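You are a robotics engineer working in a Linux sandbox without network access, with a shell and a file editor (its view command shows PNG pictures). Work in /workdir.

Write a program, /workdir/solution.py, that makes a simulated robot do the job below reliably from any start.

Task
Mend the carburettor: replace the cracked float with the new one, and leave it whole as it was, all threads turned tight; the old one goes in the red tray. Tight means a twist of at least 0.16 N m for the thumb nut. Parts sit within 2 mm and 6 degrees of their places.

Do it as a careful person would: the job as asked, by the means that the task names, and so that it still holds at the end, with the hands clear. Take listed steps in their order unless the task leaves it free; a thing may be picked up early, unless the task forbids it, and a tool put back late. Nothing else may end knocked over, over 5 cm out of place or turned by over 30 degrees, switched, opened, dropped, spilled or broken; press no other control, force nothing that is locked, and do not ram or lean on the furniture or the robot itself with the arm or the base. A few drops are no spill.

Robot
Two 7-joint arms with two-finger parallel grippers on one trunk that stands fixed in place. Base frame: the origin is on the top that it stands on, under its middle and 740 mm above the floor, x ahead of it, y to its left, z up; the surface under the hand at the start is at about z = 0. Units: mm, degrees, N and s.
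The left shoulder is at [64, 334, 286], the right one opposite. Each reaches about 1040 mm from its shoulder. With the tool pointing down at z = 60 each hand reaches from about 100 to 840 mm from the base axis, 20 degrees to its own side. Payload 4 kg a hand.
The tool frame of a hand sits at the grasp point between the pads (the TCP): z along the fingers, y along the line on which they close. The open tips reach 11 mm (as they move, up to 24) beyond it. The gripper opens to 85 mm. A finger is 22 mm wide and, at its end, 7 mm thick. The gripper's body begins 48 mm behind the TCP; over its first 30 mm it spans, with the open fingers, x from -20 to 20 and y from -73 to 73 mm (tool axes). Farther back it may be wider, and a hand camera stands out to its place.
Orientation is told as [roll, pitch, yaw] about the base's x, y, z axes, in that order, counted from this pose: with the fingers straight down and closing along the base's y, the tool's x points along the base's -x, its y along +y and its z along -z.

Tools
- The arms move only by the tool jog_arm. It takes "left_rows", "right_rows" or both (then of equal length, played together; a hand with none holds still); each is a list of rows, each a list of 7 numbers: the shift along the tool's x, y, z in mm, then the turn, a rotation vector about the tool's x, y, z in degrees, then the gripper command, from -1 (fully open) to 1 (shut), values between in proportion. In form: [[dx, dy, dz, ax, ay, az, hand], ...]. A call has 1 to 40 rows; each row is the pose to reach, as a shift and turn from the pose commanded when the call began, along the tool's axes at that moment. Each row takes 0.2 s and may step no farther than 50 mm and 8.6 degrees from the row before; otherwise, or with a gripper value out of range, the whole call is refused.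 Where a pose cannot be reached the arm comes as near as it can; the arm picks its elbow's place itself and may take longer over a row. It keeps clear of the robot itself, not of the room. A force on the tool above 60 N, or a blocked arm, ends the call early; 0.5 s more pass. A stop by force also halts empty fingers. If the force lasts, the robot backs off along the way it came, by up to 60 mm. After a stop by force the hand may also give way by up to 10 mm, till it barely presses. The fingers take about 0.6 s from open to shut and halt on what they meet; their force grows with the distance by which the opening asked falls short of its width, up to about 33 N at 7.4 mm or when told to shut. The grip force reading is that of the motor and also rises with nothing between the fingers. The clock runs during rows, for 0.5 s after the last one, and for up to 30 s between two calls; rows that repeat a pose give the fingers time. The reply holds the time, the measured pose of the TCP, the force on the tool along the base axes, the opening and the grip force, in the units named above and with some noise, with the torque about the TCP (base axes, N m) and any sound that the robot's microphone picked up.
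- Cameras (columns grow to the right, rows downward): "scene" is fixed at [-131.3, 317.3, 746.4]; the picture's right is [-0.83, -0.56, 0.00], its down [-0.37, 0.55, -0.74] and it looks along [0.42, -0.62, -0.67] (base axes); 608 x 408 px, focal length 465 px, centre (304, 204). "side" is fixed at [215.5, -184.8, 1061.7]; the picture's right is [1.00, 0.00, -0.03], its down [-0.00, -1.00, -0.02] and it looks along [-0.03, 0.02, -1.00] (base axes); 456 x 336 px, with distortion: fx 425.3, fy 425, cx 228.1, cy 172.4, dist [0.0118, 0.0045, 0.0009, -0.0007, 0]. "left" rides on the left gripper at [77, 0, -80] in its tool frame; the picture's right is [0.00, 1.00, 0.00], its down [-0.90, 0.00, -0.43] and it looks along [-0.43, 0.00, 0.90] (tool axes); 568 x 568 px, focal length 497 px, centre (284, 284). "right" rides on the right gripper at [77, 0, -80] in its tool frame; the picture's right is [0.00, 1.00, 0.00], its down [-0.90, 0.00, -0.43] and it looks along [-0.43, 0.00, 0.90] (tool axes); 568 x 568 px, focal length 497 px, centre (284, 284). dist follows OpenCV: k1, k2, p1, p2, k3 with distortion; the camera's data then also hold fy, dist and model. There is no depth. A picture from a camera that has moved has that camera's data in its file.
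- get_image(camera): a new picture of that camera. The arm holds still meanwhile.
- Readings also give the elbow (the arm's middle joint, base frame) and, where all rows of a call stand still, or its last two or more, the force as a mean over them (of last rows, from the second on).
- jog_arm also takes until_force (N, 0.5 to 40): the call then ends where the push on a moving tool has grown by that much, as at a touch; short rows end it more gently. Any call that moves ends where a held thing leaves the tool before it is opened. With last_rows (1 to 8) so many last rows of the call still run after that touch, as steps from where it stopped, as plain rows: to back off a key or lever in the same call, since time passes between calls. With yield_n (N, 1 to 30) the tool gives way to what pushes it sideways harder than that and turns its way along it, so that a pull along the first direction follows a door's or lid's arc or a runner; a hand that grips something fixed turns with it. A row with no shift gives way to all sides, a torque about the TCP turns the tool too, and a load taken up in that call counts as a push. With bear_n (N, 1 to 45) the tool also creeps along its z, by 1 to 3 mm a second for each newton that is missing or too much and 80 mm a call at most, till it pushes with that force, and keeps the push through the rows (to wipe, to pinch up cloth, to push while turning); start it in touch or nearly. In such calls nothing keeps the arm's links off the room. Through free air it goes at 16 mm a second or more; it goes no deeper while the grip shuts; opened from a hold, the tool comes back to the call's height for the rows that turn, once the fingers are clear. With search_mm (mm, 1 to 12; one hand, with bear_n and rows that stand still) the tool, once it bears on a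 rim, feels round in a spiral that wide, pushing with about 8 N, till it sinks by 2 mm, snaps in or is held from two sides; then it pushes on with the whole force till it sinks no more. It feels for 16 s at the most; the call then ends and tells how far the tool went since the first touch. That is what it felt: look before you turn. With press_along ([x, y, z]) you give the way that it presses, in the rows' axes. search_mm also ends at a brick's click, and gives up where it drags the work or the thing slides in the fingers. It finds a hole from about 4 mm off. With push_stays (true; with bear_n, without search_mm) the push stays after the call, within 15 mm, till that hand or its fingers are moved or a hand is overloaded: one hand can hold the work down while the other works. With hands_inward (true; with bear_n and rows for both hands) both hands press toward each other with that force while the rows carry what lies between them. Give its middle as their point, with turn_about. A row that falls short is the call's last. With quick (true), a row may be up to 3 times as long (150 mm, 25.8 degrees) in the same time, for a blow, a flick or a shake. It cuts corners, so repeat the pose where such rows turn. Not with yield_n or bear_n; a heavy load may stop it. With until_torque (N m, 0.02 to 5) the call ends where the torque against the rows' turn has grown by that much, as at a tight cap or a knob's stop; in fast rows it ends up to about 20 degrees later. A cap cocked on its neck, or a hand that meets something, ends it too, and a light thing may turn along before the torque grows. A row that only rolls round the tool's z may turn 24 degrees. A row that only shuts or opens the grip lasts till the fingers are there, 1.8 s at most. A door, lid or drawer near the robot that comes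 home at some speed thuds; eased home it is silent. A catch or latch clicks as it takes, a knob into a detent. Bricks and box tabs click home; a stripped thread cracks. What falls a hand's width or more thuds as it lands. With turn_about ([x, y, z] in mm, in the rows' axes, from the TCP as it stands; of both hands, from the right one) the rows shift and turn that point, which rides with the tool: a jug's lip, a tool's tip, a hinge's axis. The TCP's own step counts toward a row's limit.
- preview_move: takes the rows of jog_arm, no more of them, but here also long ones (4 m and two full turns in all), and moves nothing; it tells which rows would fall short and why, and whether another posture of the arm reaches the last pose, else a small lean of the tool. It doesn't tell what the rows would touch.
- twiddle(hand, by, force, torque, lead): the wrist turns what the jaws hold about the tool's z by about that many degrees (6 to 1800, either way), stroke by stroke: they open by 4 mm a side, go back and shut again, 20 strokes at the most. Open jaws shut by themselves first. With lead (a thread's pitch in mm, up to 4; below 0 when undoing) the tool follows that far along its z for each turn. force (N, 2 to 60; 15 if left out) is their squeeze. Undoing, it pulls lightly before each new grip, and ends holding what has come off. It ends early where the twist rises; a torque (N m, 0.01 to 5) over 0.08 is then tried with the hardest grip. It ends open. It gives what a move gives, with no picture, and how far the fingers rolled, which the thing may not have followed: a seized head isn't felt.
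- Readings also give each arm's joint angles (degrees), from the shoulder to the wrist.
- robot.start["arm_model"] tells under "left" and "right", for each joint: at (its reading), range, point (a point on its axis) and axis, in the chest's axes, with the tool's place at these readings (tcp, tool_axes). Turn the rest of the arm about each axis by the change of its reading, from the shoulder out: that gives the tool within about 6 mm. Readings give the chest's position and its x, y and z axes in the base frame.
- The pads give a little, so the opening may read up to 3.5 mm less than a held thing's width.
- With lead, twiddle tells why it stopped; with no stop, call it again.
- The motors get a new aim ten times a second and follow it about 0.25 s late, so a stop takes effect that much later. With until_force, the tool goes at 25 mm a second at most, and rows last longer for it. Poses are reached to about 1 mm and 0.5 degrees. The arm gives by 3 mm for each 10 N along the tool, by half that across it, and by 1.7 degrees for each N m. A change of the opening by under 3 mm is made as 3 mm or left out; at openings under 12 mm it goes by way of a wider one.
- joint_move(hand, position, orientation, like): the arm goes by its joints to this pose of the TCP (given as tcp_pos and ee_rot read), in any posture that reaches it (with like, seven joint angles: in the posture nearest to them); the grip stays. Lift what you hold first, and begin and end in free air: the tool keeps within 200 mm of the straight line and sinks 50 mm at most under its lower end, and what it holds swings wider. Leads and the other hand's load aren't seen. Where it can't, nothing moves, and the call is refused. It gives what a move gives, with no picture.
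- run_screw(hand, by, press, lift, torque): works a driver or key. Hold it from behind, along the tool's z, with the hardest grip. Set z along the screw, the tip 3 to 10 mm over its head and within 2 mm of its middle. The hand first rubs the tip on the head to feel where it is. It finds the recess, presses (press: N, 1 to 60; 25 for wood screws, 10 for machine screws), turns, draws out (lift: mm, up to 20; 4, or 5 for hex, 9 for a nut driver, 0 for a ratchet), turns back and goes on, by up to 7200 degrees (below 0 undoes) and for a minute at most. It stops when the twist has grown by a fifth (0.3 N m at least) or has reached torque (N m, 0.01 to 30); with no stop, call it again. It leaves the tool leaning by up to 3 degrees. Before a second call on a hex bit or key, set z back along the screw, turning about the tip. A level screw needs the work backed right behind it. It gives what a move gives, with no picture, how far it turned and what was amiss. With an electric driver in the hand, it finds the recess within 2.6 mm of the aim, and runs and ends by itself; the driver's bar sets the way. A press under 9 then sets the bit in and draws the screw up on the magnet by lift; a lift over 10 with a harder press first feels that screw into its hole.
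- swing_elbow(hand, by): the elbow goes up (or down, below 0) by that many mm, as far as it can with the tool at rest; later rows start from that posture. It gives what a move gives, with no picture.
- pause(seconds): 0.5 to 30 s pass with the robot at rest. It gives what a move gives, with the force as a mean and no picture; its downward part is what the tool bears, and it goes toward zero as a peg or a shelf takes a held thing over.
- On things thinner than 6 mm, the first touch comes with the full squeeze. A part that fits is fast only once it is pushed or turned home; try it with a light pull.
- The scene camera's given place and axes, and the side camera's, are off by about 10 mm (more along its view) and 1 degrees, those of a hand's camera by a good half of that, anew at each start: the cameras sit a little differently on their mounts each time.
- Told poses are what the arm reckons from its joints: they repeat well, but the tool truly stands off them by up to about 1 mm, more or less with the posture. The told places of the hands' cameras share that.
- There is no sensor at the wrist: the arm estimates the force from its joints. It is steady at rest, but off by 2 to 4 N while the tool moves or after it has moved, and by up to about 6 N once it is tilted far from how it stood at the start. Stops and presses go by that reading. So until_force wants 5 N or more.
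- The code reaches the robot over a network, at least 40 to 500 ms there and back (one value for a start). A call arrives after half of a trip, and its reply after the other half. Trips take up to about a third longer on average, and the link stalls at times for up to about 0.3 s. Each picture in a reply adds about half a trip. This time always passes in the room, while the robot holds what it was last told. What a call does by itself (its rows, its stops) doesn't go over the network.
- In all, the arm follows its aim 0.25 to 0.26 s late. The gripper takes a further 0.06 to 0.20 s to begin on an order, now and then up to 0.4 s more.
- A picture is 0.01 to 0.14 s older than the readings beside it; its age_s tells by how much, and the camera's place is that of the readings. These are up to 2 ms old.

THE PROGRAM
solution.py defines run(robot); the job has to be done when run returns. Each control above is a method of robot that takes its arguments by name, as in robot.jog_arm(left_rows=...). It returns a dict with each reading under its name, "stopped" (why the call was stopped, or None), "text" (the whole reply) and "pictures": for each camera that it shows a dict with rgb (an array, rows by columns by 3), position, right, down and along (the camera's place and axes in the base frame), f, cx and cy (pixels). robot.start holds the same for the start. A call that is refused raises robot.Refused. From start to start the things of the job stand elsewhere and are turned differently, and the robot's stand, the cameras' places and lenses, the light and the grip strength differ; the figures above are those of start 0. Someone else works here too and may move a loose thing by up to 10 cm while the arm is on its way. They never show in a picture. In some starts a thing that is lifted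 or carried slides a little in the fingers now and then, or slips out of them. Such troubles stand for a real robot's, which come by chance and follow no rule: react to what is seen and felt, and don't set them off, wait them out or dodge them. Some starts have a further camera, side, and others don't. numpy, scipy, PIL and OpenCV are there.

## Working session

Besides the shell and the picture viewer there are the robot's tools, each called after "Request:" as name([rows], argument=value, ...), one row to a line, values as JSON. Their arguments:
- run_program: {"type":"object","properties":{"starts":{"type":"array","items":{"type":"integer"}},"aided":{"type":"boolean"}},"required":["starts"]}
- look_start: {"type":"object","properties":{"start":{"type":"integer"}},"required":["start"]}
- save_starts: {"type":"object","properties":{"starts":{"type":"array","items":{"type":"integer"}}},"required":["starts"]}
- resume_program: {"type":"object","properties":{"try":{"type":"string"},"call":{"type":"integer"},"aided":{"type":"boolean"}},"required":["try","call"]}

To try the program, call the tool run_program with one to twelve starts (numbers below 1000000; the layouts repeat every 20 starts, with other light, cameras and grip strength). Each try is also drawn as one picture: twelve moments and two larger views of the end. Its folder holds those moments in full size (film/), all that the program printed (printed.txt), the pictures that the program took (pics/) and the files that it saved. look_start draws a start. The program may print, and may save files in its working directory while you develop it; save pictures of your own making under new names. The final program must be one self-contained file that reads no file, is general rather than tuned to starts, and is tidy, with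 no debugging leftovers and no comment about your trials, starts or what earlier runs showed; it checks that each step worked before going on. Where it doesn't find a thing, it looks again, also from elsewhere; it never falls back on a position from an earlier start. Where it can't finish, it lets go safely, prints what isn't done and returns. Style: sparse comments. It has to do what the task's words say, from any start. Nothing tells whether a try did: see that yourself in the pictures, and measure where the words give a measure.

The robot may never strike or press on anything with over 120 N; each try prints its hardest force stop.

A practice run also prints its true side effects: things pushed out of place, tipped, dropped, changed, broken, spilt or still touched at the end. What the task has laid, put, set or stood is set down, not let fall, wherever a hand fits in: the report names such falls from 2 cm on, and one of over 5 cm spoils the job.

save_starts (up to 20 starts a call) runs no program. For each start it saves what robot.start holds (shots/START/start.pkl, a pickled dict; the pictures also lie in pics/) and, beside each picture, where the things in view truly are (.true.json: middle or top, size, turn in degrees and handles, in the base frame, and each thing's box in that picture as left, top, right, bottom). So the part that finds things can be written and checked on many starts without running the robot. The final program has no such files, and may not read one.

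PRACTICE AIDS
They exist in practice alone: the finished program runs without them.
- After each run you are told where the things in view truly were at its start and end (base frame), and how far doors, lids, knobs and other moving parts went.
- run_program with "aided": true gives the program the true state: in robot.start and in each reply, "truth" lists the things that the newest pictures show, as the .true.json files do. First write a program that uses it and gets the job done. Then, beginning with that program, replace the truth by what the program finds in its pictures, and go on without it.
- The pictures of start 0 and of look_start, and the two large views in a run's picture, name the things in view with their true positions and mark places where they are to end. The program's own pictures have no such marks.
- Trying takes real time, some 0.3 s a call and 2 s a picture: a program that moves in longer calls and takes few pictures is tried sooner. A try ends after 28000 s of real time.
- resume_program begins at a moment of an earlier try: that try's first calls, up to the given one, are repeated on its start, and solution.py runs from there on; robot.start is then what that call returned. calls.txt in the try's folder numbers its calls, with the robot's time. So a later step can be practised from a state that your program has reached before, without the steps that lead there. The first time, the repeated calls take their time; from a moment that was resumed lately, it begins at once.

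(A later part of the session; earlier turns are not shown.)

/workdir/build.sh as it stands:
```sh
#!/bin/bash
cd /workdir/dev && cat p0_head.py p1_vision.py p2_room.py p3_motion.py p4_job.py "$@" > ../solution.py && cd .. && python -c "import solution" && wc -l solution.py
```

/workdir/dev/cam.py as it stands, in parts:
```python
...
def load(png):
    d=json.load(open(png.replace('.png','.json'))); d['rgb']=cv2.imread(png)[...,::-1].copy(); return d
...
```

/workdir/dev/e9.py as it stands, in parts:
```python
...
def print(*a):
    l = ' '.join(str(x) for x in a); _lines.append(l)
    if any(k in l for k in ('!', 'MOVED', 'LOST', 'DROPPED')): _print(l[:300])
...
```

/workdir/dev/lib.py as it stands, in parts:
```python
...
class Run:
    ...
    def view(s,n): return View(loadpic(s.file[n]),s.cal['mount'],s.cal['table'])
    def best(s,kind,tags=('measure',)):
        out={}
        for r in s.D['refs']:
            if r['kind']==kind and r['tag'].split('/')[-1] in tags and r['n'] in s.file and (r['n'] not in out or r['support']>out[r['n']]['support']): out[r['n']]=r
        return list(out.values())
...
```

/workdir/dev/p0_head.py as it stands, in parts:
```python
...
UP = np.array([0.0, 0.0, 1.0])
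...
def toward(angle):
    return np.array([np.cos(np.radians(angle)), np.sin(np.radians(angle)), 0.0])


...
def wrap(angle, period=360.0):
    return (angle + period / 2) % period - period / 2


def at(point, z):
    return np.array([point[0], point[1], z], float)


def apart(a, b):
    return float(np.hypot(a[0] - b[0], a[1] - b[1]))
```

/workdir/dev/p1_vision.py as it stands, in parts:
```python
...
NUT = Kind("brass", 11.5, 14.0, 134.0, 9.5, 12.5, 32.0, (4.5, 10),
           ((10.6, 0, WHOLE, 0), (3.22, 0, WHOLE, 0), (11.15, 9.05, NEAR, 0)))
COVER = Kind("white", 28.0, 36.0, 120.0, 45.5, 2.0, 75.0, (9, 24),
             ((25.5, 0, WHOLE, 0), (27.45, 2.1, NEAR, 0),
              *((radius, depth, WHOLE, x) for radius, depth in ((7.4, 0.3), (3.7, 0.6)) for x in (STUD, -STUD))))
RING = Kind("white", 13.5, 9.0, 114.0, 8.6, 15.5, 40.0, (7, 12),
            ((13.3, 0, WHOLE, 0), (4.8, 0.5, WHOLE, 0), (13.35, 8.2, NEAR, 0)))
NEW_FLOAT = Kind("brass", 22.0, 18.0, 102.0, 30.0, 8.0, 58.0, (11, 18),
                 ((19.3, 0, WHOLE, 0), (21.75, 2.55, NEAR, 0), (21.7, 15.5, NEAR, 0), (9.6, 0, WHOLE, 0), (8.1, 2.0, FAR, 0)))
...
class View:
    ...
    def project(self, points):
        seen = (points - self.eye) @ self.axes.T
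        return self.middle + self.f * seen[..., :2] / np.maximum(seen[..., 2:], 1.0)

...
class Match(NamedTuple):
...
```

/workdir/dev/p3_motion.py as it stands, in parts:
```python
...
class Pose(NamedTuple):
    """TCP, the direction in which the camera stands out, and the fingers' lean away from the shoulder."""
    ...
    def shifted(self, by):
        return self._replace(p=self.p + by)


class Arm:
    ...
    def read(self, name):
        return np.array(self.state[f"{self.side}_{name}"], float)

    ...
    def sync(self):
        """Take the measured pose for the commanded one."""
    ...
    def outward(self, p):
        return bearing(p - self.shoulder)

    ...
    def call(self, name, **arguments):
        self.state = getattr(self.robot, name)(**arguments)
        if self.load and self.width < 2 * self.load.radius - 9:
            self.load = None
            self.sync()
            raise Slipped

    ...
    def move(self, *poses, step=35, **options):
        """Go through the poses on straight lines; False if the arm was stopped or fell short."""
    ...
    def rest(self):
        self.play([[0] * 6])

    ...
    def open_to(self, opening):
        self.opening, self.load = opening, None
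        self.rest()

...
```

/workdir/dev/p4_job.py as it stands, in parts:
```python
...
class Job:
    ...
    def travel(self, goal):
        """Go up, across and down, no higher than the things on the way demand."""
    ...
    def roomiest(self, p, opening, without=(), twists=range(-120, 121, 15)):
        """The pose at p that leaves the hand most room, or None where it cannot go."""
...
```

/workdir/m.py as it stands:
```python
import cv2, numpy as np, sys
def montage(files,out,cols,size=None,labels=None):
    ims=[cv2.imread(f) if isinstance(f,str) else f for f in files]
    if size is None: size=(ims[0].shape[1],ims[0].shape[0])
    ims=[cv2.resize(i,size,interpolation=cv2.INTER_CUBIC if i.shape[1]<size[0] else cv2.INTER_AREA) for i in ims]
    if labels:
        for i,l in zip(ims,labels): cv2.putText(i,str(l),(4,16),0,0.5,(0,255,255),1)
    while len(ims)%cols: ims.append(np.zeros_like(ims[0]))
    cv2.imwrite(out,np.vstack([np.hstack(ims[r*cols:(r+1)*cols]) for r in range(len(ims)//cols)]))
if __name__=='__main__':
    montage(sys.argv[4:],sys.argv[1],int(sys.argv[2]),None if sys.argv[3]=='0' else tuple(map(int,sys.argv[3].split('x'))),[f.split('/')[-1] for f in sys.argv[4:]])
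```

```bash
cd /workdir && sed -n 1,14p runs/015_start13/notes.txt | cut -c1-260; ls runs/015_start13/pics | tail -8; python - <<'E'
import json
d=json.load(open('shots/13/pics/000_scene.true.json')) if __import__('os').path.exists('shots/13/pics/000_scene.true.json') else None
import glob; print(glob.glob('shots/13/*'),glob.glob('shots/13/pics/*'))
for t in (d if isinstance(d,list) else d.get('things',d)): print(t)
E
grep -h "in_hand" runs/014_*/notes.txt runs/015_*/notes.txt | sed 's/.*in_hand //; s/-> F\[[^]]*\] s[0-9.]*//; s/true.*//' | sort | cut -c1-150
```

```text
   2    4.2 > calibrate M[451.4  38.1   0. ] y-5 s3.12 view
   3    7.3   . travel P[451.4  38.1 310. ] h-137 l0 -> None at [451.6  38.2 310.4] err [0.2 0.1 0.4] tw -100 w 85.2 F [-1.   0.8  1.5] g 0.1 E [269. 292. 649.]
   6   13.0   . travel P[451.4  38.1 310. ] h-37 l0 -> None at [451.1  38.3 310.1] err [-0.3  0.1  0.1] tw 0 w 85.2 F [-0.6  0.7  1.6] g 0.1 E [229. 257. 664.]
   9   18.7   . travel P[451.4  38.1 310. ] h63 l0 -> None at [451.1  37.9 310.4] err [-0.3 -0.2  0.4] tw 100 w 85.2 F [0.9 0.5 0. ] g 0.0 E [203. 225. 668.]
  13   22.6   . travel P[449.3  21.8 205. ] h62 l0 -> None at [449.1  21.4 204.4] err [-0.2 -0.4 -0.6] tw 100 w 85.2 F [-0.7  0.6  1.3] g 0.0 E [228. 199. 649.]
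  16   28.3   . travel P[449.3  21.8 205. ] h-38 l0 -> None at [449.4  21.8 204.8] err [ 0.1 -0.  -0.2] tw 0 w 85.2 F [0.2 0.8 0.4] g 0.0 E [267. 243. 641.]
  19   33.9   . travel P[449.3  21.8 205. ] h-138 l0 -> None at [449.4  22.2 205.4] err [0.1 0.4 0.4] tw -100 w 85.2 F [-0.4  1.6  1.3] g 0.0 E [318. 290. 616.]
  21   34.8 < calibrate M[451.4  38.1   0. ] y-5 s3.12 view -> True mount [ -0.1  -1.  -17.1   0.5  -0.2   0.1] carb [450.6  19.7   0. ] shift [ -2.  -16.3   0. ] leaflet M[379.7 242.2   0. ] y266 s0.99 bare 2091 left
  21   34.8 > bring first nut f
  21   34.8   > take first nut
  25   46.0     . travel P[488.6  19.7 191.5] h69 l0 -> None at [488.6  19.3 191.8] err [ 0.  -0.4  0.3] tw 105 w 32.0 F [-0.6  0.3  1. ] g 0.0 E [253. 184. 630.]
  27   46.9     . measure first nut view 5 -> True top [488.6  20.  134. ] yaw 0.0 s0.91 true [488.0, 20.0, 127.0] yaw 0.0 tilt 0
  29   51.0     . feel 146.5 10 -> True at [488.7  19.7 146.6] err [ 0.1 -0.3  0.1] tw 105 w 32.0 F [ 0.5 -0.4  2. ] g 0.1 E [268. 177. 618.]
  31   51.8     . measure first nut view 4 -> True top [488.8  20.  134. ] yaw 0.0 s0.99 true [488.0, 20.0, 127.0] yaw 0.0 tilt 0
286_left.json
286_left.png
293_left.json
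293_left.png
294_scene.json
294_scene.png
297_left.json
297_left.png
['shots/13/start.pkl', 'shots/13/pics'] ['shots/13/pics/000_scene.png', 'shots/13/pics/000_left.json', 'shots/13/pics/000_left.png', 'shots/13/pics/000_side.true.json', 'shots/13/pics/000_scene.json', 'shots/13/pics/000_scene.true.json', 'shots/13/pics/000_right.true.json', 'shots/13/pics/000_right.png', 'shots/13/pics/000_left.true.json', 'shots/13/pics/000_side.json', 'shots/13/pics/000_right.json', 'shots/13/pics/000_side.png']
{'name': 'new float', 'centre': [601.0, 18.0, 9.0], 'size': [44.0, 44.0, 18.0], 'yaw': 151.0, 'tilt': 0, 'foot_top_z': [0.0, 18.0], 'box': [348, 239, 369, 259]}
{'name': 'float chamber cover', 'centre': [450.0, 20.0, 104.0], 'size': [92.0, 56.0, 40.0], 'yaw': 0.0, 'tilt': 0, 'foot_top_z': [84.0, 124.0], 'box': [312, 159, 338, 193]}
{'name': 'thumb nut', 'centre': [412.0, 20.0, 127.0], 'size': [23.0, 23.0, 14.0], 'yaw': 0.0, 'tilt': 0, 'foot_top_z': [120.0, 134.0], 'box': [311, 150, 321, 160]}
{'name': 'thumb nut', 'centre': [488.0, 20.0, 127.0], 'size': [23.0, 23.0, 14.0], 'yaw': 0.0, 'tilt': 0, 'foot_top_z': [120.0, 134.0], 'box': [328, 169, 339, 180]}
{'name': 'red tray', 'top': [738.0, -78.0, 4.0], 'size': [132.0, 102.0], 'yaw': 16.0}
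{'name': 'leaflet', 'centre': [395.0, 334.0, 133.0], 'size': [420.0, 193.0, 265.0], 'yaw': -4.0, 'tilt': 0, 'foot_top_z': [0.0, 265.0], 'box': [347, 27, 523, 218]}
baffle ring  free [ 0.1 -0.1 -0.1] pitch 0.0 s0.76 flat [ 0.  -0.1  0. ] s0.77 off [ 1.2  0.  15.8] 
baffle ring  free [ 0.1 -0.2 -0.5] pitch -0.4 s0.85 flat [-0.2 -0.2 -0. ] s0.86 off [ 0.3  0.  15.3] 
baffle ring  free [ 0.3  0.  -0.4] pitch -0.5 s0.86 flat [ 0.1  0.1 -0. ] s0.80 off [-0.1 -0.  15.7] 
baffle ring  free [ 0.3 -0.3 -0.5] pitch -0.5 s0.82 flat [ 0.  -0.4  0. ] s0.82 off [-0.3  0.  15.5] 
baffle ring  free [ 0.5  0.3 -0.7] pitch -0.6 s0.89 flat [0.2 0.3 0. ] s0.87 off [ 0.2  0.  15.5] 
baffle ring  free [ 0.6 -0.1 -1.5] pitch -0.1 s0.86 flat [-0.3 -0.3  0. ] s0.68 off [ 0.  -0.  15.3] 
baffle ring  free [ 0.6 -0.9  0. ] pitch -0.4 s0.86 flat [ 0.6 -0.9  0. ] s0.86 off [ 0.3 -0.  15.5] 
baffle ring  free [ 1.1 -0.6 -2.9] pitch -0.4 s0.86 flat [-0.5 -0.7  0. ] s0.67 off [-0.4 -0.  15. ] 
baffle ring  free [ 2.9 -0.7 -1.5] pitch -0.2 s0.84 flat [ 2.  -0.8 -0. ] s0.61 off [-0.4  0.  16.2] 
baffle ring  free [-0.2 -0.5  1.9] pitch -2.2 s0.70 flat [ 0.9 -0.7  0. ] s0.65 off [-0.3  0.  14.7] 
baffle ring  free [-1.2  0.1  1.6] pitch -2.2 s0.65 flat [-0.2 -0.1 -0. ] s0.61 off [ 0. -0. 15.] 
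baffle ring  free [-1.6 -0.8  2.1] pitch -0.1 s0.76 flat [-0.1 -0.5  0. ] s0.63 off [ 0.1  0.  15.7] 
cover  free [ 0.3 -0.2 -0.7] pitch 0.0 s0.69 flat [-0.1 -0.2  0. ] s0.50 off [ 0.3 -0.   2.4] 
cover  free [ 0.3 -0.4 -0.4] pitch 0.3 s0.69 flat [-0.  -0.5  0. ] s0.75 off [-0.  -0.   2.5] 
cover  free [ 0.3 -0.7 -0.7] pitch 0.0 s0.67 flat [-0.1 -0.7 -0. ] s0.48 off [-0.2  0.   2.1] 
cover  free [ 0.5 -0.1 -0.4] pitch 0.0 s0.74 flat [ 0.2 -0.1  0. ] s0.74 off [0.3 0.  1.4] 
cover  free [ 0.7 -0.8  0.2] pitch 0.4 s0.69 flat [ 0.7 -0.9 -0. ] s0.58 off [0.2 0.  2.2] 
cover  free [ 0.8 -0.7 -0.8] pitch 0.1 s0.70 flat [-0.1 -0.3 -0. ] s0.47 off [-0.1  0.   1.9] 
cover  free [ 1.  -0.5 -1.2] pitch 0.1 s0.65 flat [ 0.4 -0.6 -0. ] s0.50 off [ 0.1 -0.   1.9] 
cover  free [-0.1  0.3 -1. ] pitch 0.1 s0.66 flat [-0.7  0.2 -0. ] s0.52 off [-0.1 -0.   1.6] 
cover  free [-0.4  0.1 -1.1] pitch 0.3 s0.72 flat [-1.   0.2  0. ] s0.56 off [ 0.3 -0.   2. ] 
cover  free [-0.6  0.3  1.5] pitch 0.1 s0.68 flat [ 0.5 -0.3  0. ] s0.44 off [-0.  -0.   2.3] 
cover -> None free [ 0.7 -0.7  3.4] pitch 0.4 s0.67 flat [ 2.   1.9 -0. ] s0.30 off [-0.2 -0.   2.1] 
first nut  free [ 0.  -0.2  1.5] pitch 1.1 s0.96 flat [ 1.1 -0.2  0. ] s0.77 off [-0.1  0.  12.6] 
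first nut  free [ 0.4  0.7 -0.5] pitch -0.1 s0.94 flat [-0.   0.6  0. ] s0.95 off [-0.2  0.  12.2] 
first nut  free [ 0.7 -0.9 -0.1] pitch -0.5 s0.97 flat [ 0.5 -0.9 -0. ] s0.97 off [ 0.1 -0.  12.4] 
first nut  free [ 0.8  0.3 -0.7] pitch -0.1 s0.99 flat [0.2 0.3 0. ] s0.95 off [-0.2  0.  12.5] 
first nut  free [ 1.  -0.4 -1.4] pitch 0.2 s0.96 flat [-0.1 -0.5  0. ] s0.91 off [-0.3  0.  12.3] 
first nut  free [ 1.2 -0.6 -1. ] pitch -0.2 s0.96 flat [ 0.5 -0.6 -0. ] s0.94 off [ 0.2  0.  11.7] 
first nut  free [ 1.4 -0.4 -0.9] pitch 0.3 s1.00 flat [ 0.7 -0.4 -0. ] s0.97 off [-0.   0.  12.6] 
first nut  free [-0.  -0.1  0. ] pitch -0.3 s0.96 flat [ 0.  -0.1  0. ] s0.95 off [-0.2  0.  12.6] 
first nut  free [-0.2 -0.1  1.2] pitch 1.6 s0.99 flat [ 0.7 -0.1  0. ] s0.77 off [-0.1  0.  12.6] 
first nut  free [-1.3  0.5  0.8] pitch -0.0 s0.98 flat [-0.7  0.5  0. ] s0.96 off [-0.3  0.  12.9] 
new float  free [ 0.1  0.1 -0.5] pitch 0.1 s0.96 flat [-0.2  0.1  0. ] s0.93 off [0.2 0.  8.2] 
new float  free [ 0.2  0.3 -0.8] pitch 0.3 s0.95 flat [-0.3  0.2  0. ] s0.90 off [0.3 0.  8. ] 
new float  free [ 0.2 -0.  -1.3] pitch 0.1 s0.95 flat [-0.6 -0.1  0. ] s0.57 off [ 0.1 -0.   8. ] 
new float  free [ 0.2 -0.4 -0.2] pitch -0.1 s0.96 flat [ 0.  -0.5 -0. ] s0.95 off [ 0.1 -0.   8.4] 
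new float  free [ 0.2 -0.5 -0.3] pitch -0.1 s0.91 flat [ 0.  -0.6 -0. ] s0.91 off [ 0.3 -0.   7.3] 
new float  free [ 0.4 -0.7  0.3] pitch 0.3 s0.90 flat [ 0.6 -0.7  0. ] s0.84 off [0.2 0.  7.9] 
new float  free [ 0.5 -0.1 -0.6] pitch 0.2 s0.93 flat [ 0.1 -0.1 -0. ] s0.91 off [-0.7 -0.   7.3] 
new float  free [ 0.9 -0.5 -1.2] pitch 0.2 s0.92 flat [ 0.3 -0.6  0. ] s0.64 off [-0.2 -0.   8.3] 
new float  free [ 1.  -1.   0.1] pitch 0.5 s0.92 flat [ 1.1 -1.   0. ] s0.88 off [-0.4 -0.   7.7] 
new float  free [ 1.2 -0.4 -0.7] pitch 0.2 s0.94 flat [ 0.7 -0.5  0. ] s0.84 off [ 0.8 -0.   7.7] 
new float  free [ 2.3 -0.8 -1.4] pitch 0.4 s0.88 flat [ 1.2 -1.2  0. ] s0.51 off [0.3 0.  7.4] 
new float  free [-0.  -0.1 -0.4] pitch 0.1 s0.95 flat [-0.3 -0.1  0. ] s0.96 off [0.  0.  8.3] 
new float  free [-0.3 -0.6  0.8] pitch 0.6 s0.91 flat [ 0.1 -0.5  0. ] s0.72 off [ 0.3 -0.   8.7] 
new float  free [-0.8 -0.4  2.1] pitch 0.1 s0.95 flat [ 0.3 -0.5 -0. ] s0.60 off [-0.2 -0.   8.3] 
new float  free [-1.6 -0.4  2.4] pitch 0.1 s0.92 flat [-0.1 -0.2 -0. ] s0.52 off [-0.  -0.   8.7] 
new float  free [0.4 0.2 0.9] pitch 0.3 s0.94 flat [0.9 0.3 0. ] s0.68 off [-0.3  0.   7.8] 
new float -> None free [ 0.2 -0.8  4.2] pitch 0.1 s0.93 flat [ 2.2 -1.3 -0. ] s0.47 off [ 0.7 -0.   7.3] 
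new float -> None free [ 0.2 -0.9 -3.8] pitch 0.5 s0.92 flat [-2.5 -1.6  0. ] s0.34 off [-0.2  0.   7.8] 
new float -> None free [ 1.1  0.  -3.8] pitch -0.1 s0.96 flat [-1.1  0.5 -0. ] s0.46 off [0.1 0.  7.5] 
second nut  free [ 0.1 -0.4 -0.4] pitch 0.2 s1.00 flat [-0.2 -0.4  0. ] s1.00 off [ 0.2  0.  12.2] 
second nut  free [ 0.5 -0.3 -2.8] pitch -0.3 s0.97 flat [-1.3 -0.1  0. ] s0.53 off [ 0.1 -0.  12.2] 
second nut  free [ 0.7 -0.8 -0.8] pitch 0.1 s0.98 flat [ 0.1 -0.8  0. ] s0.93 off [-0.8 -0.  12.6] 
second nut  free [ 1.1  0.1 -0.8] pitch 0.2 s0.97 flat [0.5 0.1 0. ] s0.95 off [ 0.  -0.  12.5] 
second nut  free [ 1.1 -0.7 -0.8] pitch -0.1 s0.96 flat [ 0.5 -0.7 -0. ] s0.95 off [ 0.  -0.  12.5] 
second nut  free [ 1.4  0.1 -0.5] pitch -0.1 s0.98 flat [1.1 0.1 0. ] s0.97 off [-0.   0.  11.8] 
second nut  free [ 1.5 -0.4  0.4] pitch 0.5 s0.97 flat [ 1.7 -0.4  0. ] s0.97 off [-0.1  0.  12.4] 
second nut  free [-0.2  0.5  0.1] pitch 0.1 s0.96 flat [-0.1  0.5  0. ] s0.95 off [ 0.7 -0.  12.3] 
second nut  free [-0.7  0.5  0.7] pitch -0.1 s0.95 flat [-0.2  0.5 -0. ] s0.97 off [-0.3  0.  12.6] 
second nut -> None free [ 0.6  0.  -3. ] pitch -0.4 s0.99 flat [-1.4  0.   0. ] s0.61 off [ 0.1 -0.  12.2] 
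second nut -> None free [ 1.2 -0.5  3.4] pitch 0.8 s0.94 flat [ 3.1 -0.5 -0. ] s0.59 off [-0.2  0.  12. ] 
second nut -> None free [-3.6  0.1  3.6] pitch 0.3 s0.75 flat [-1.3  0.4  0. ] s0.55 off [-0.2 -0.  12.3] 
```

```bash
cd /workdir && python m.py /tmp/a.png 2 760x510 runs/015_start13/pics/294_scene.png runs/015_start13/pics/297_left.png shots/13/pics/000_scene.png shots/13/pics/000_left.png && cat dev/layouts.py | head -40
```

```text
import json,glob,pickle,numpy as np
def layout(s):
    T={}
    for f in glob.glob(f'/workdir/shots/{s}/pics/*.true.json'):
        for t in json.load(open(f))['things']:
            t.setdefault('centre',t.get('top')); T.setdefault(t['name'],t)
    return T
def start(s): return pickle.load(open(f'/workdir/shots/{s}/start.pkl','rb'))
if __name__=='__main__':
  for s in range(20):
    T=layout(s); S=start(s)
    d=lambda n:[int(np.hypot(T[n]['centre'][0]-60,T[n]['centre'][1]-y)) for y in (330,-330)]
    c=lambda n:[int(v) for v in T[n]['centre'][:2]]
    print(s,'carb',c('float chamber cover'),T['float chamber cover']['yaw'],d('float chamber cover'),'fl',c('new float'),d('new float'),'tray',c('red tray'),T['red tray']['yaw'],d('red tray'),'leaf',c('leaflet'),T['leaflet']['yaw'],'L',np.round(S['left_tcp_pos']).astype(int).tolist(),'R',np.round(S['right_tcp_pos']).astype(int).tolist(), list(S['pictures']))
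```

View /tmp/a.png

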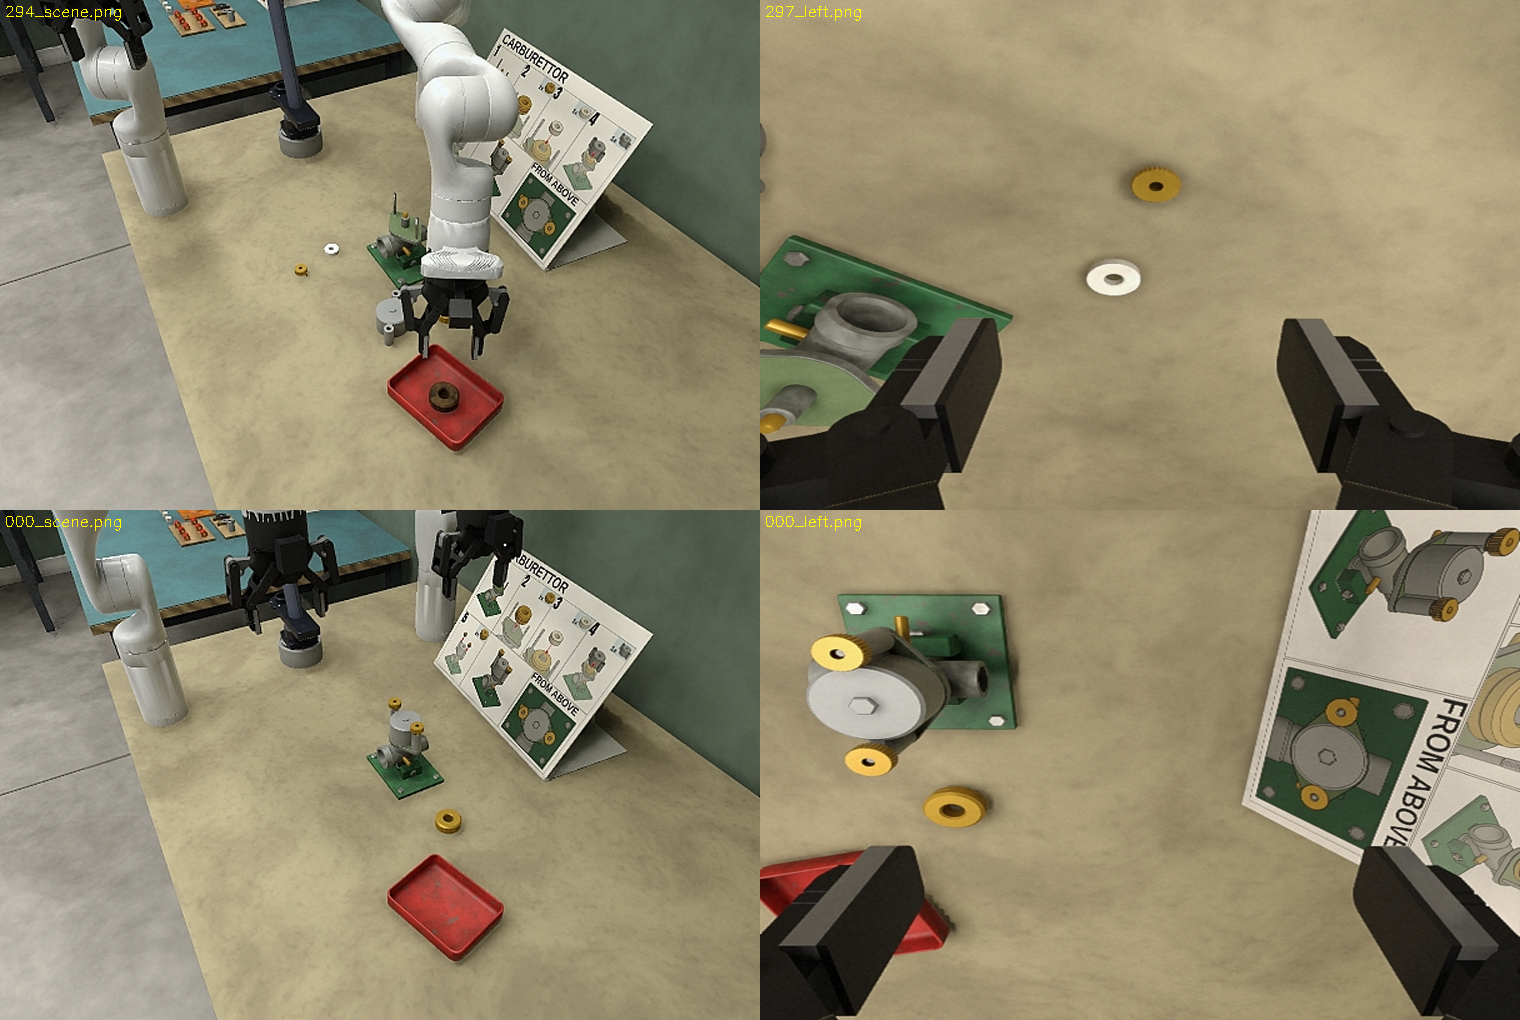

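```bash
cd /workdir && python - <<'E'
exec(open('dev/lib.py').read())
r=Run('runs/015_start10')
ims=[]
def crop(n,kind,top,half):
    v=r.view(n); c=v.project(top); k=400/2/half
    im=cv2.imread(r.file[n]); M=np.array([[k,0,200-k*c[0]],[0,k,200-k*c[1]]])
    return cv2.warpAffine(im,M,(400,400),flags=cv2.INTER_CUBIC)
for kind,half in (('NUT',75),('COVER',230),('RING',80),('NEW_FLOAT',130)):
    b=r.best(kind,('measure','in_hand'))
    print(kind,[(x['n'],round(x['support'],2)) for x in b])
    sel={'NUT':[484,527,531,536]}.get(kind) or [x['n'] for x in b][:4]
    for x in b:
        if x['n'] in sel: ims.append(crop(x['n'],kind,x['top']-[0,0,8],half))
while len(ims)%4: ims.append(ims[0]*0)
cv2.imwrite('/tmp/a.png',np.vstack([np.hstack(ims[i:i+4]) for i in range(0,len(ims),4)]))
print([t for t in r.D['log'][536]['out'].get('truth',[])][:12])
E
```

```text
NUT [(27, np.float64(0.91)), (31, np.float64(0.95)), (106, np.float64(0.93)), (109, np.float64(0.89)), (113, np.float64(0.93)), (193, np.float64(0.94)), (364, np.float64(0.87)), (368, np.float64(0.94)), (377, np.float64(0.96)), (389, np.float64(0.99)), (480, np.float64(0.94)), (484, np.float64(0.99)), (489, np.float64(0.97)), (501, np.float64(0.99)), (509, np.float64(0.99)), (512, np.float64(0.97)), (516, np.float64(0.98)), (524, np.float64(0.78)), (527, np.float64(0.73)), (531, np.float64(0.57)), (536, np.float64(0.75)), (544, np.float64(0.77)), (547, np.float64(0.74)), (551, np.float64(0.56)), (558, np.float64(0.46))]
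COVER [(197, np.float64(0.56)), (201, np.float64(0.58)), (211, np.float64(0.67)), (341, np.float64(0.68)), (345, np.float64(0.57)), (352, np.float64(0.66))]
RING [(215, np.float64(0.82)), (219, np.float64(0.82)), (227, np.float64(0.93)), (230, np.float64(0.98)), (234, np.float64(0.97)), (247, np.float64(0.95)), (317, np.float64(0.96)), (321, np.float64(1.0)), (326, np.float64(0.89))]
NEW_FLOAT [(278, np.float64(0.97)), (281, np.float64(0.94)), (285, np.float64(0.9)), (294, np.float64(0.97)), (297, np.float64(0.97)), (301, np.float64(0.95)), (306, np.float64(0.95))]
[{'name': 'new float', 'centre': [320.0, -149.0, 93.0], 'size': [44.0, 44.0, 18.0], 'yaw': 157.0, 'tilt': 0, 'foot_top_z': [84.0, 102.0]}, {'name': 'baffle ring', 'centre': [320.0, -150.0, 110.0], 'size': [27.0, 27.0, 9.0], 'yaw': 146.0, 'tilt': 180, 'foot_top_z': [105.0, 114.0]}, {'name': 'float chamber cover', 'centre': [320.0, -150.0, 104.0], 'size': [92.0, 56.0, 40.0], 'yaw': -89.0, 'tilt': 0, 'foot_top_z': [84.0, 124.0]}, {'name': 'thumb nut', 'centre': [320.0, -112.0, 127.0], 'size': [23.0, 23.0, 14.0], 'yaw': 59.0, 'tilt': 0, 'foot_top_z': [120.0, 134.0]}, {'name': 'thumb nut', 'centre': [322.0, -192.0, 154.0], 'size': [23.0, 23.0, 14.0], 'yaw': -90.0, 'tilt': 180, 'foot_top_z': [147.0, 162.0]}, {'name': 'cracked float', 'centre': [287.0, -431.0, 13.0], 'size': [44.0, 44.0, 18.0], 'yaw': 157.0, 'tilt': 0, 'foot_top_z': [4.0, 22.0]}, {'name': 'red tray', 'top': [291.0, -430.0, 4.0], 'size': [132.0, 102.0], 'yaw': -114.0}, {'name': 'red tray', 'centre': [291.0, -430.0, 14.0], 'size': [140.0, 110.0, 28.0], 'yaw': -114.0, 'tilt': 0, 'foot_top_z': [0.0, 28.0]}, {'name': 'leaflet', 'centre': [610.0, -99.0, 133.0], 'size': [420.0, 193.0, 265.0], 'yaw': -77.0, 'tilt': 0, 'foot_top_z': [0.0, 265.0]}]
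```

View /tmp/a.png

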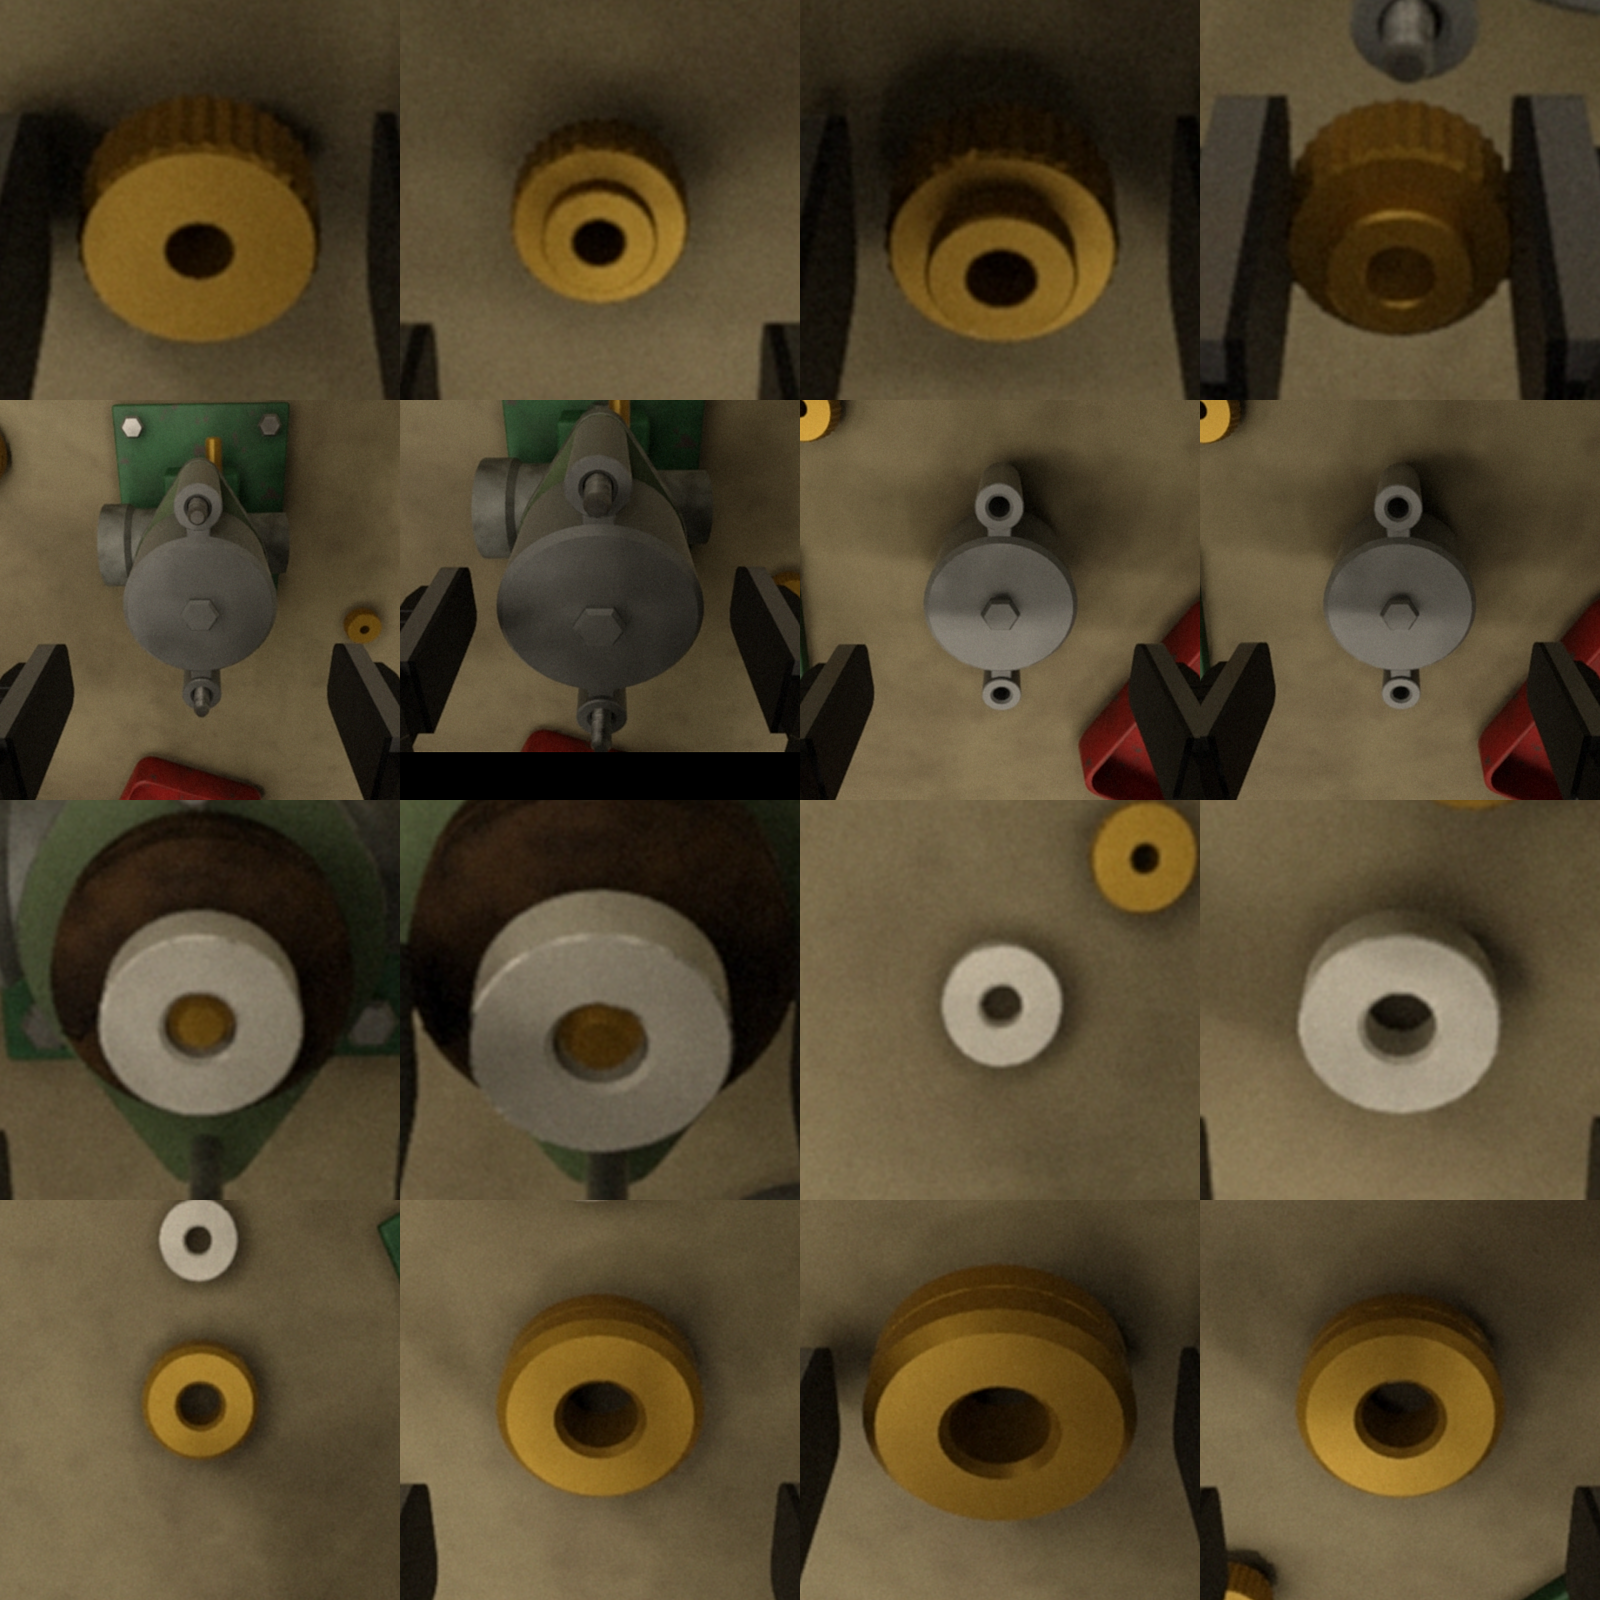

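```bash
cd /workdir && python - <<'E'
exec(open('dev/lib.py').read())
ims=[]
def crop(r,n,top,half):
    v=r.view(n); c=v.project(top); k=400/2/half
    im=cv2.imread(r.file[n]); M=np.array([[k,0,200-k*c[0]],[0,k,200-k*c[1]]])
    im=cv2.warpAffine(im,M,(400,400),flags=cv2.INTER_CUBIC).astype(float)
    return np.clip(im/np.percentile(im,97)*235,0,255).astype(np.uint8)
for run in ('015_start10','015_start4','015_start2','015_start11'):
    r=Run('runs/'+run)
    b=[x for x in r.best('RING',('measure',)) if x['top'][2]<20]
    for x in b[-3:]+b[:1]:
        d=np.linalg.norm(r.view(x['n']).eye-x['top'])
        ims.append(crop(r,x['n'],x['top']-[0,0,3],19*497/d))
cv2.imwrite('/tmp/a.png',np.vstack([np.hstack(ims[i:i+4]) for i in range(0,len(ims),4)]))
E
```

```text
(no output)
```

View /tmp/a.png

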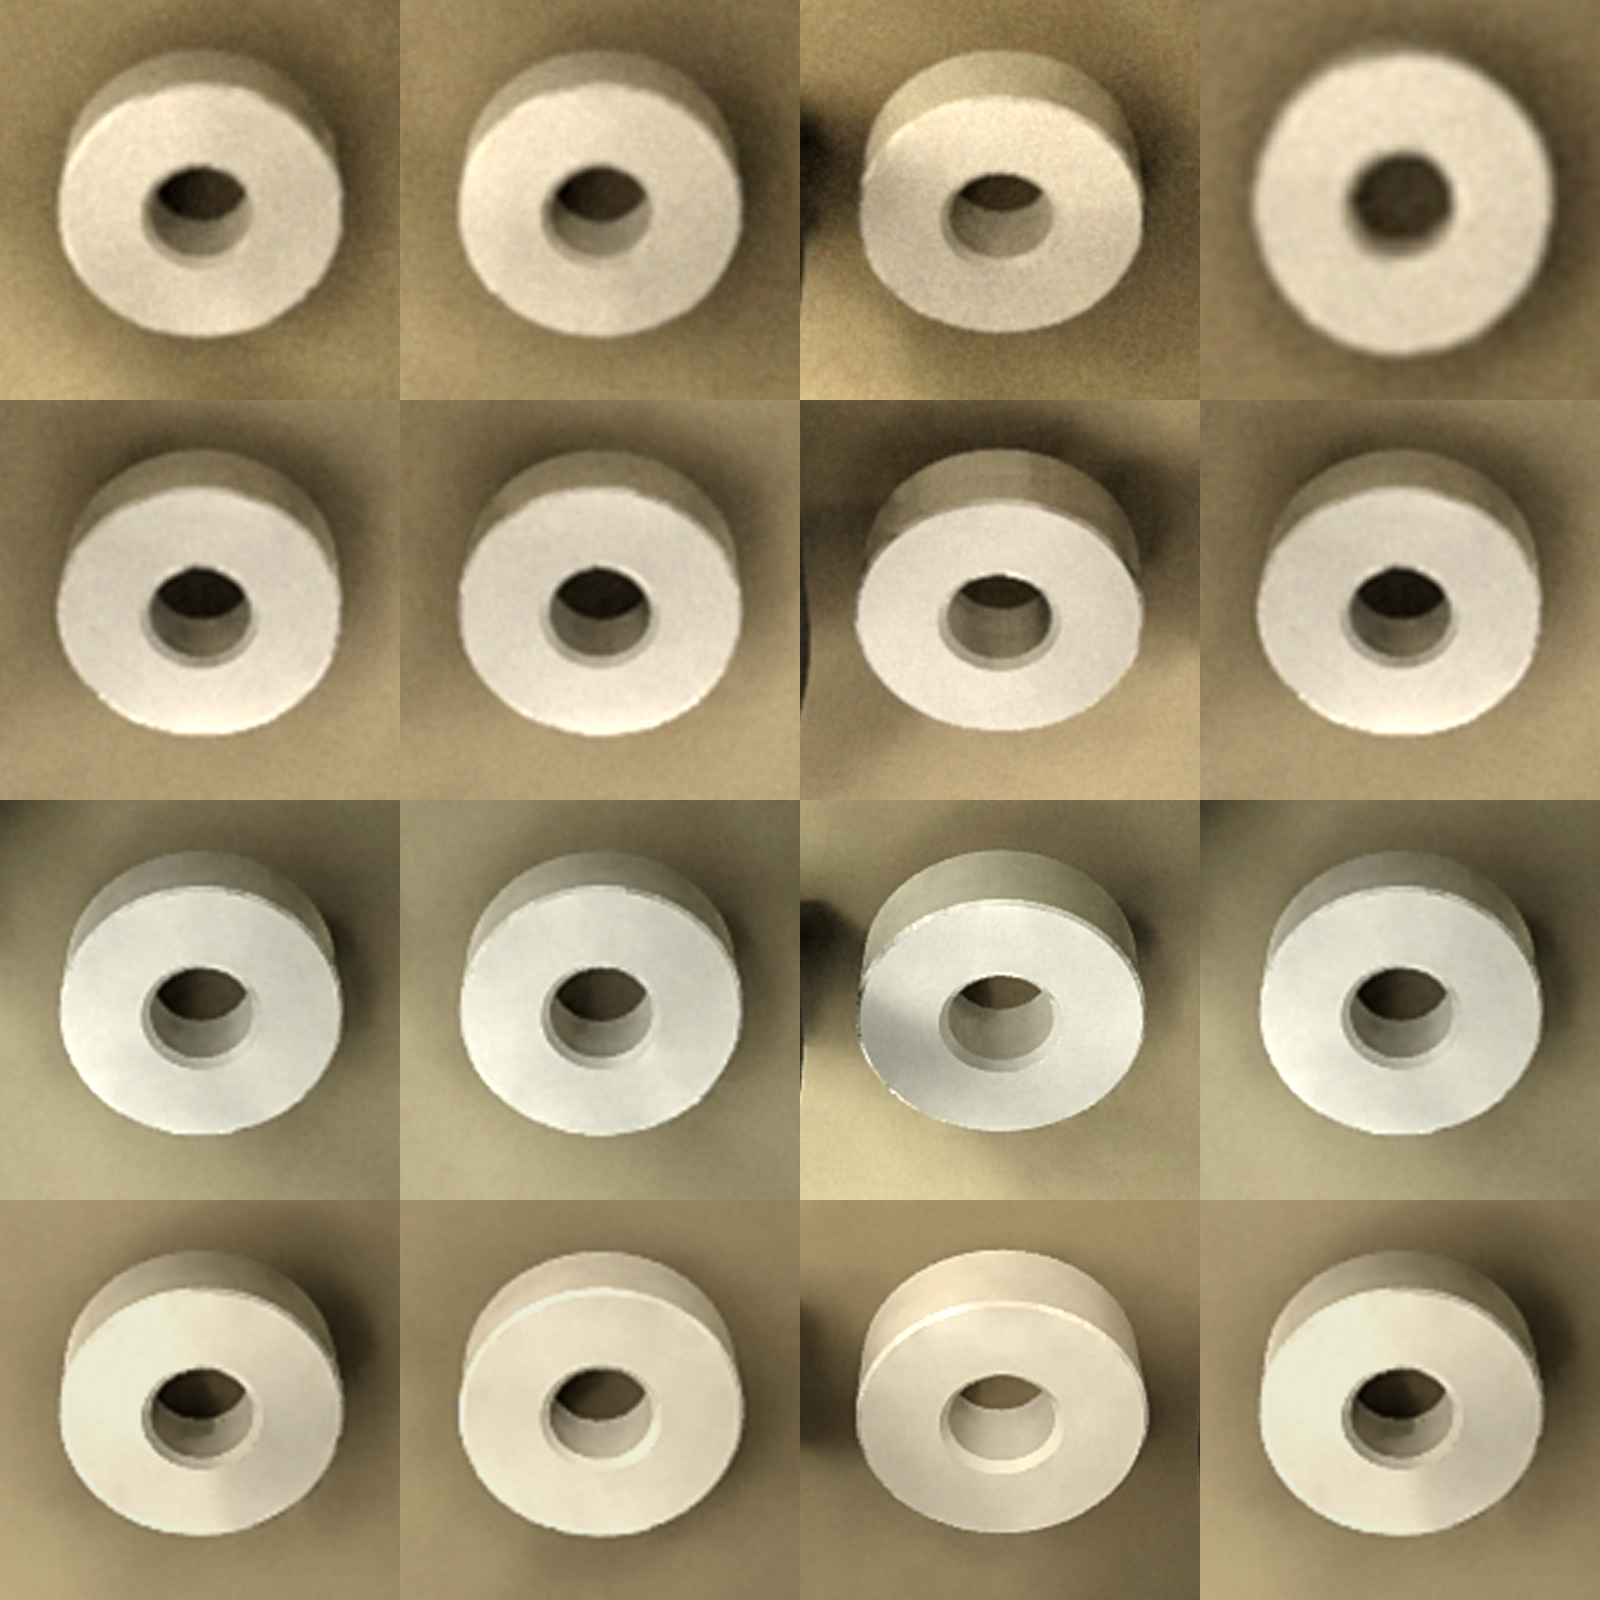

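```bash
cd /workdir && grep -n "< bring cracked" runs/015_start{4,2,11,6}/notes.txt && cat > dev/x_drop.py <<'E'


import pickle, traceback
def run(robot):
    R = pickle.load(open('/workdir/dev/x_ctx.pkl', 'rb'))
    class P:
        start = {**R['start'], **robot.start}; Refused = robot.Refused
        def __getattr__(s, n): return getattr(robot, n)
    job = Job(P()); cal = R['cal']; out = []
    job.arm = arm = job.arms[cal['side'] == 'right']; job.mount, job.table, job.bare = cal['mount'], cal['table'], cal['bare']
    job.room.leaflet = Match(*cal['leaflet']); job.carb = R['carb']; job.room.posts.update(carburettor=(job.carb, 55.0, 136.0))
    arm.opening = arm.width
    rng = np.random.default_rng(R['seed']); known = {}
    def pic(cam):
        arm.rest(); o = robot.get_image(camera=cam); return o['pictures'][cam], [t for t in o['truth'] if 'centre' in t]
    def home(): job.travel(Pose(at(arm.shoulder + toward(R['away']) * 330, 330), R['away']))
    home(); _, T = pic('scene')
    try:
        for name in R['todo']:
            kind = {'thumb nut': NUT, 'float chamber cover': COVER, 'baffle ring': RING, 'new float': NEW_FLOAT}[name]
            c = [t for t in T if t['name'] == name]; rng.shuffle(c); pose = None
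            for t in c:
                p = at(t['centre'], max(t['foot_top_z'][1] + kind.grip - 5, t['foot_top_z'][0] + (23 if kind is not COVER else 30)))
                tw = [wrap(t['yaw'] - arm.outward(p), 180)] if kind is COVER and t['tilt'] in (0, 180) else range(-120, 121, 15)
                pose = job.roomiest(p, min(kind.opening + 14, 85), (), tw)
                if pose and not pose.lean and t['foot_top_z'][0] < 3: break
                pose = None
            if not pose: print('skip', name); continue
            arm.open_to(min(kind.opening + 14, 85)); job.travel(pose.shifted(UP * 60)); arm.move(pose, step=12); arm.open_to(0); w = arm.width
            z = rng.uniform(60, 175); a = rng.uniform(0, 360); d = at(R['spot'] + rng.normal(0, 20, 3), z)
            job.travel(Pose(d - toward(a) * 70, arm.outward(d)))
            rows = [[*(arm.aim[1].T @ toward(a) * 30 * k), 0, 0, 0, 1.0 if k < 2 else 1 - (w + 8) / 42.5] for k in range(1, 5)]
            arm.call('jog_arm', **{arm.side + '_rows': [[float(v) for v in r] for r in rows]}); arm.sync(); arm.open_to(kind.opening); arm.call('pause', seconds=3)
            before = T; home(); sc, T = pic('scene')
            new = [t for t in T if t['name'] == name and not any(u['name'] == name and apart(u['centre'], t['centre']) < 2 for u in before)]
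            if not new: print('lost', name, round(z), w); continue
            t = new[0]; print(name, 'w', w, 'z', round(z), 'off', round(apart(t['centre'], d)), t['centre'], 'yaw', t['yaw'], 'tilt', t['tilt'], t['foot_top_z'])
            rec = dict(name=name, t=t, views=[], scene=sc)
            for h in (210, 85, 75):
                v = job.roomiest(at(t['centre'], h + (15 if kind is COVER else 0)) + at(rng.normal(0, 40 if h > 100 else 2, 2), 0), kind.opening, (), [rng.uniform(-100, 100)] if h < 100 else [0])
                if v: job.travel(v); rec['views'].append(pic(arm.side))
            out.append(rec)
    except Exception: print(traceback.format_exc()[-800:])
    pickle.dump(dict(cal=cal, recs=out), open('drops.pkl', 'wb'))
E
python - <<'E'
exec(open('dev/lib.py').read())
r=Run('runs/015_start4')
print(r.cal['leaflet'],r.cal['side'])
n=[int(l.split()[0]) for l in open('runs/015_start4/notes.txt') if '< bring cracked' in l][0]
seen={}
for e in r.D['log'][:n]:
    for t in e['out'].get('truth') or []:
        if 'centre' in t: seen[t['name']+(str(round(t['centre'][1]/60)) if t['name']=='thumb nut' else '')]=t['centre']
print(n,seen)
E
python m.py /tmp/a.png 1 1000x670 runs/015_start4/film/07*
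```

```text
runs/015_start4/notes.txt:149: 252  413.6 < bring cracked float f -> None 
runs/015_start2/notes.txt:148: 259  480.4 < bring cracked float f -> None 
runs/015_start11/notes.txt:148: 257  491.6 < bring cracked float f -> None 
runs/015_start6/notes.txt:147: 262  478.6 < bring cracked float f -> None 
(array([526.13, 198.93,   0.  ]), 259.0, 0.961222222222222) right
252 {'new float': [469.0, -89.0, 9.0], 'float chamber cover': [544.0, -136.0, 20.0], 'thumb nut0': [513.0, 19.0, 143.0], 'leaflet': [495.0, 299.0, 133.0], 'red tray': [725.0, -98.0, 14.0], 'thumb nut2': [515.0, 149.0, 7.0], 'thumb nut1': [424.0, 73.0, 7.0], 'baffle ring': [455.0, 134.0, 5.0], 'cracked float': [725.0, -100.0, 13.0]}
```

View /tmp/a.png

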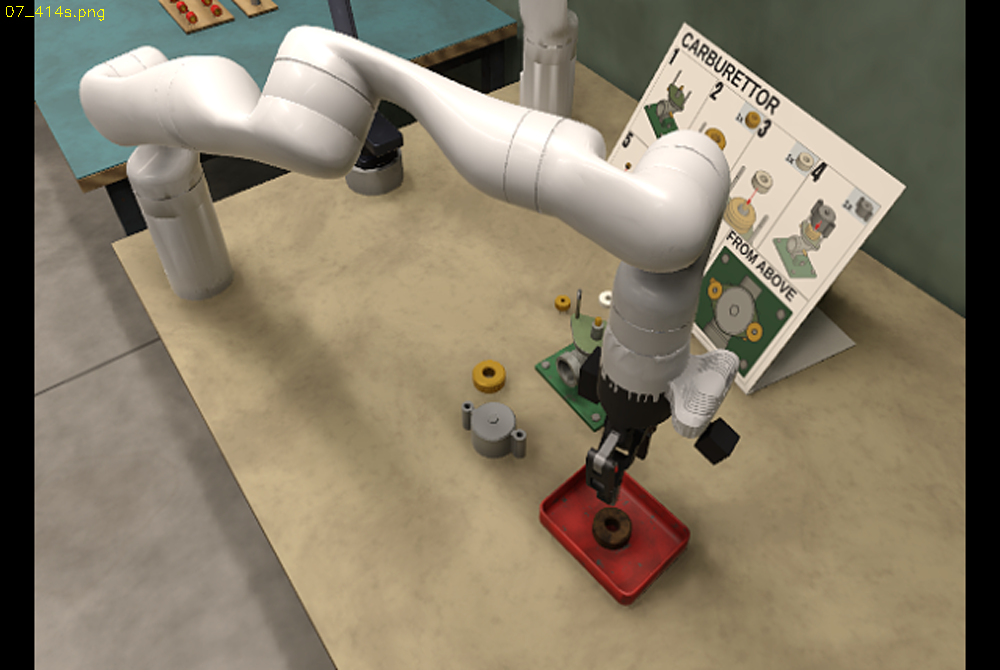

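```bash
cd /workdir && python - <<'E'
exec(open('dev/lib.py').read())
r=Run('runs/015_start4')
pickle.dump(dict(start=r.D['start'],cal=r.cal,carb=np.array([550.5,20.4,0]),seed=1,away=60,spot=np.array([330.,-80,0]),todo=['thumb nut','float chamber cover','thumb nut','baffle ring','thumb nut','new float']*6),open('dev/x_ctx.pkl','wb'))
E
sed -i 's/def home(): .*/def home(): job.travel(Pose(np.array([300., -520, 330]), -38))/' dev/x_drop.py; ./build.sh x_drop.py
```

```text
1092 solution.py
```

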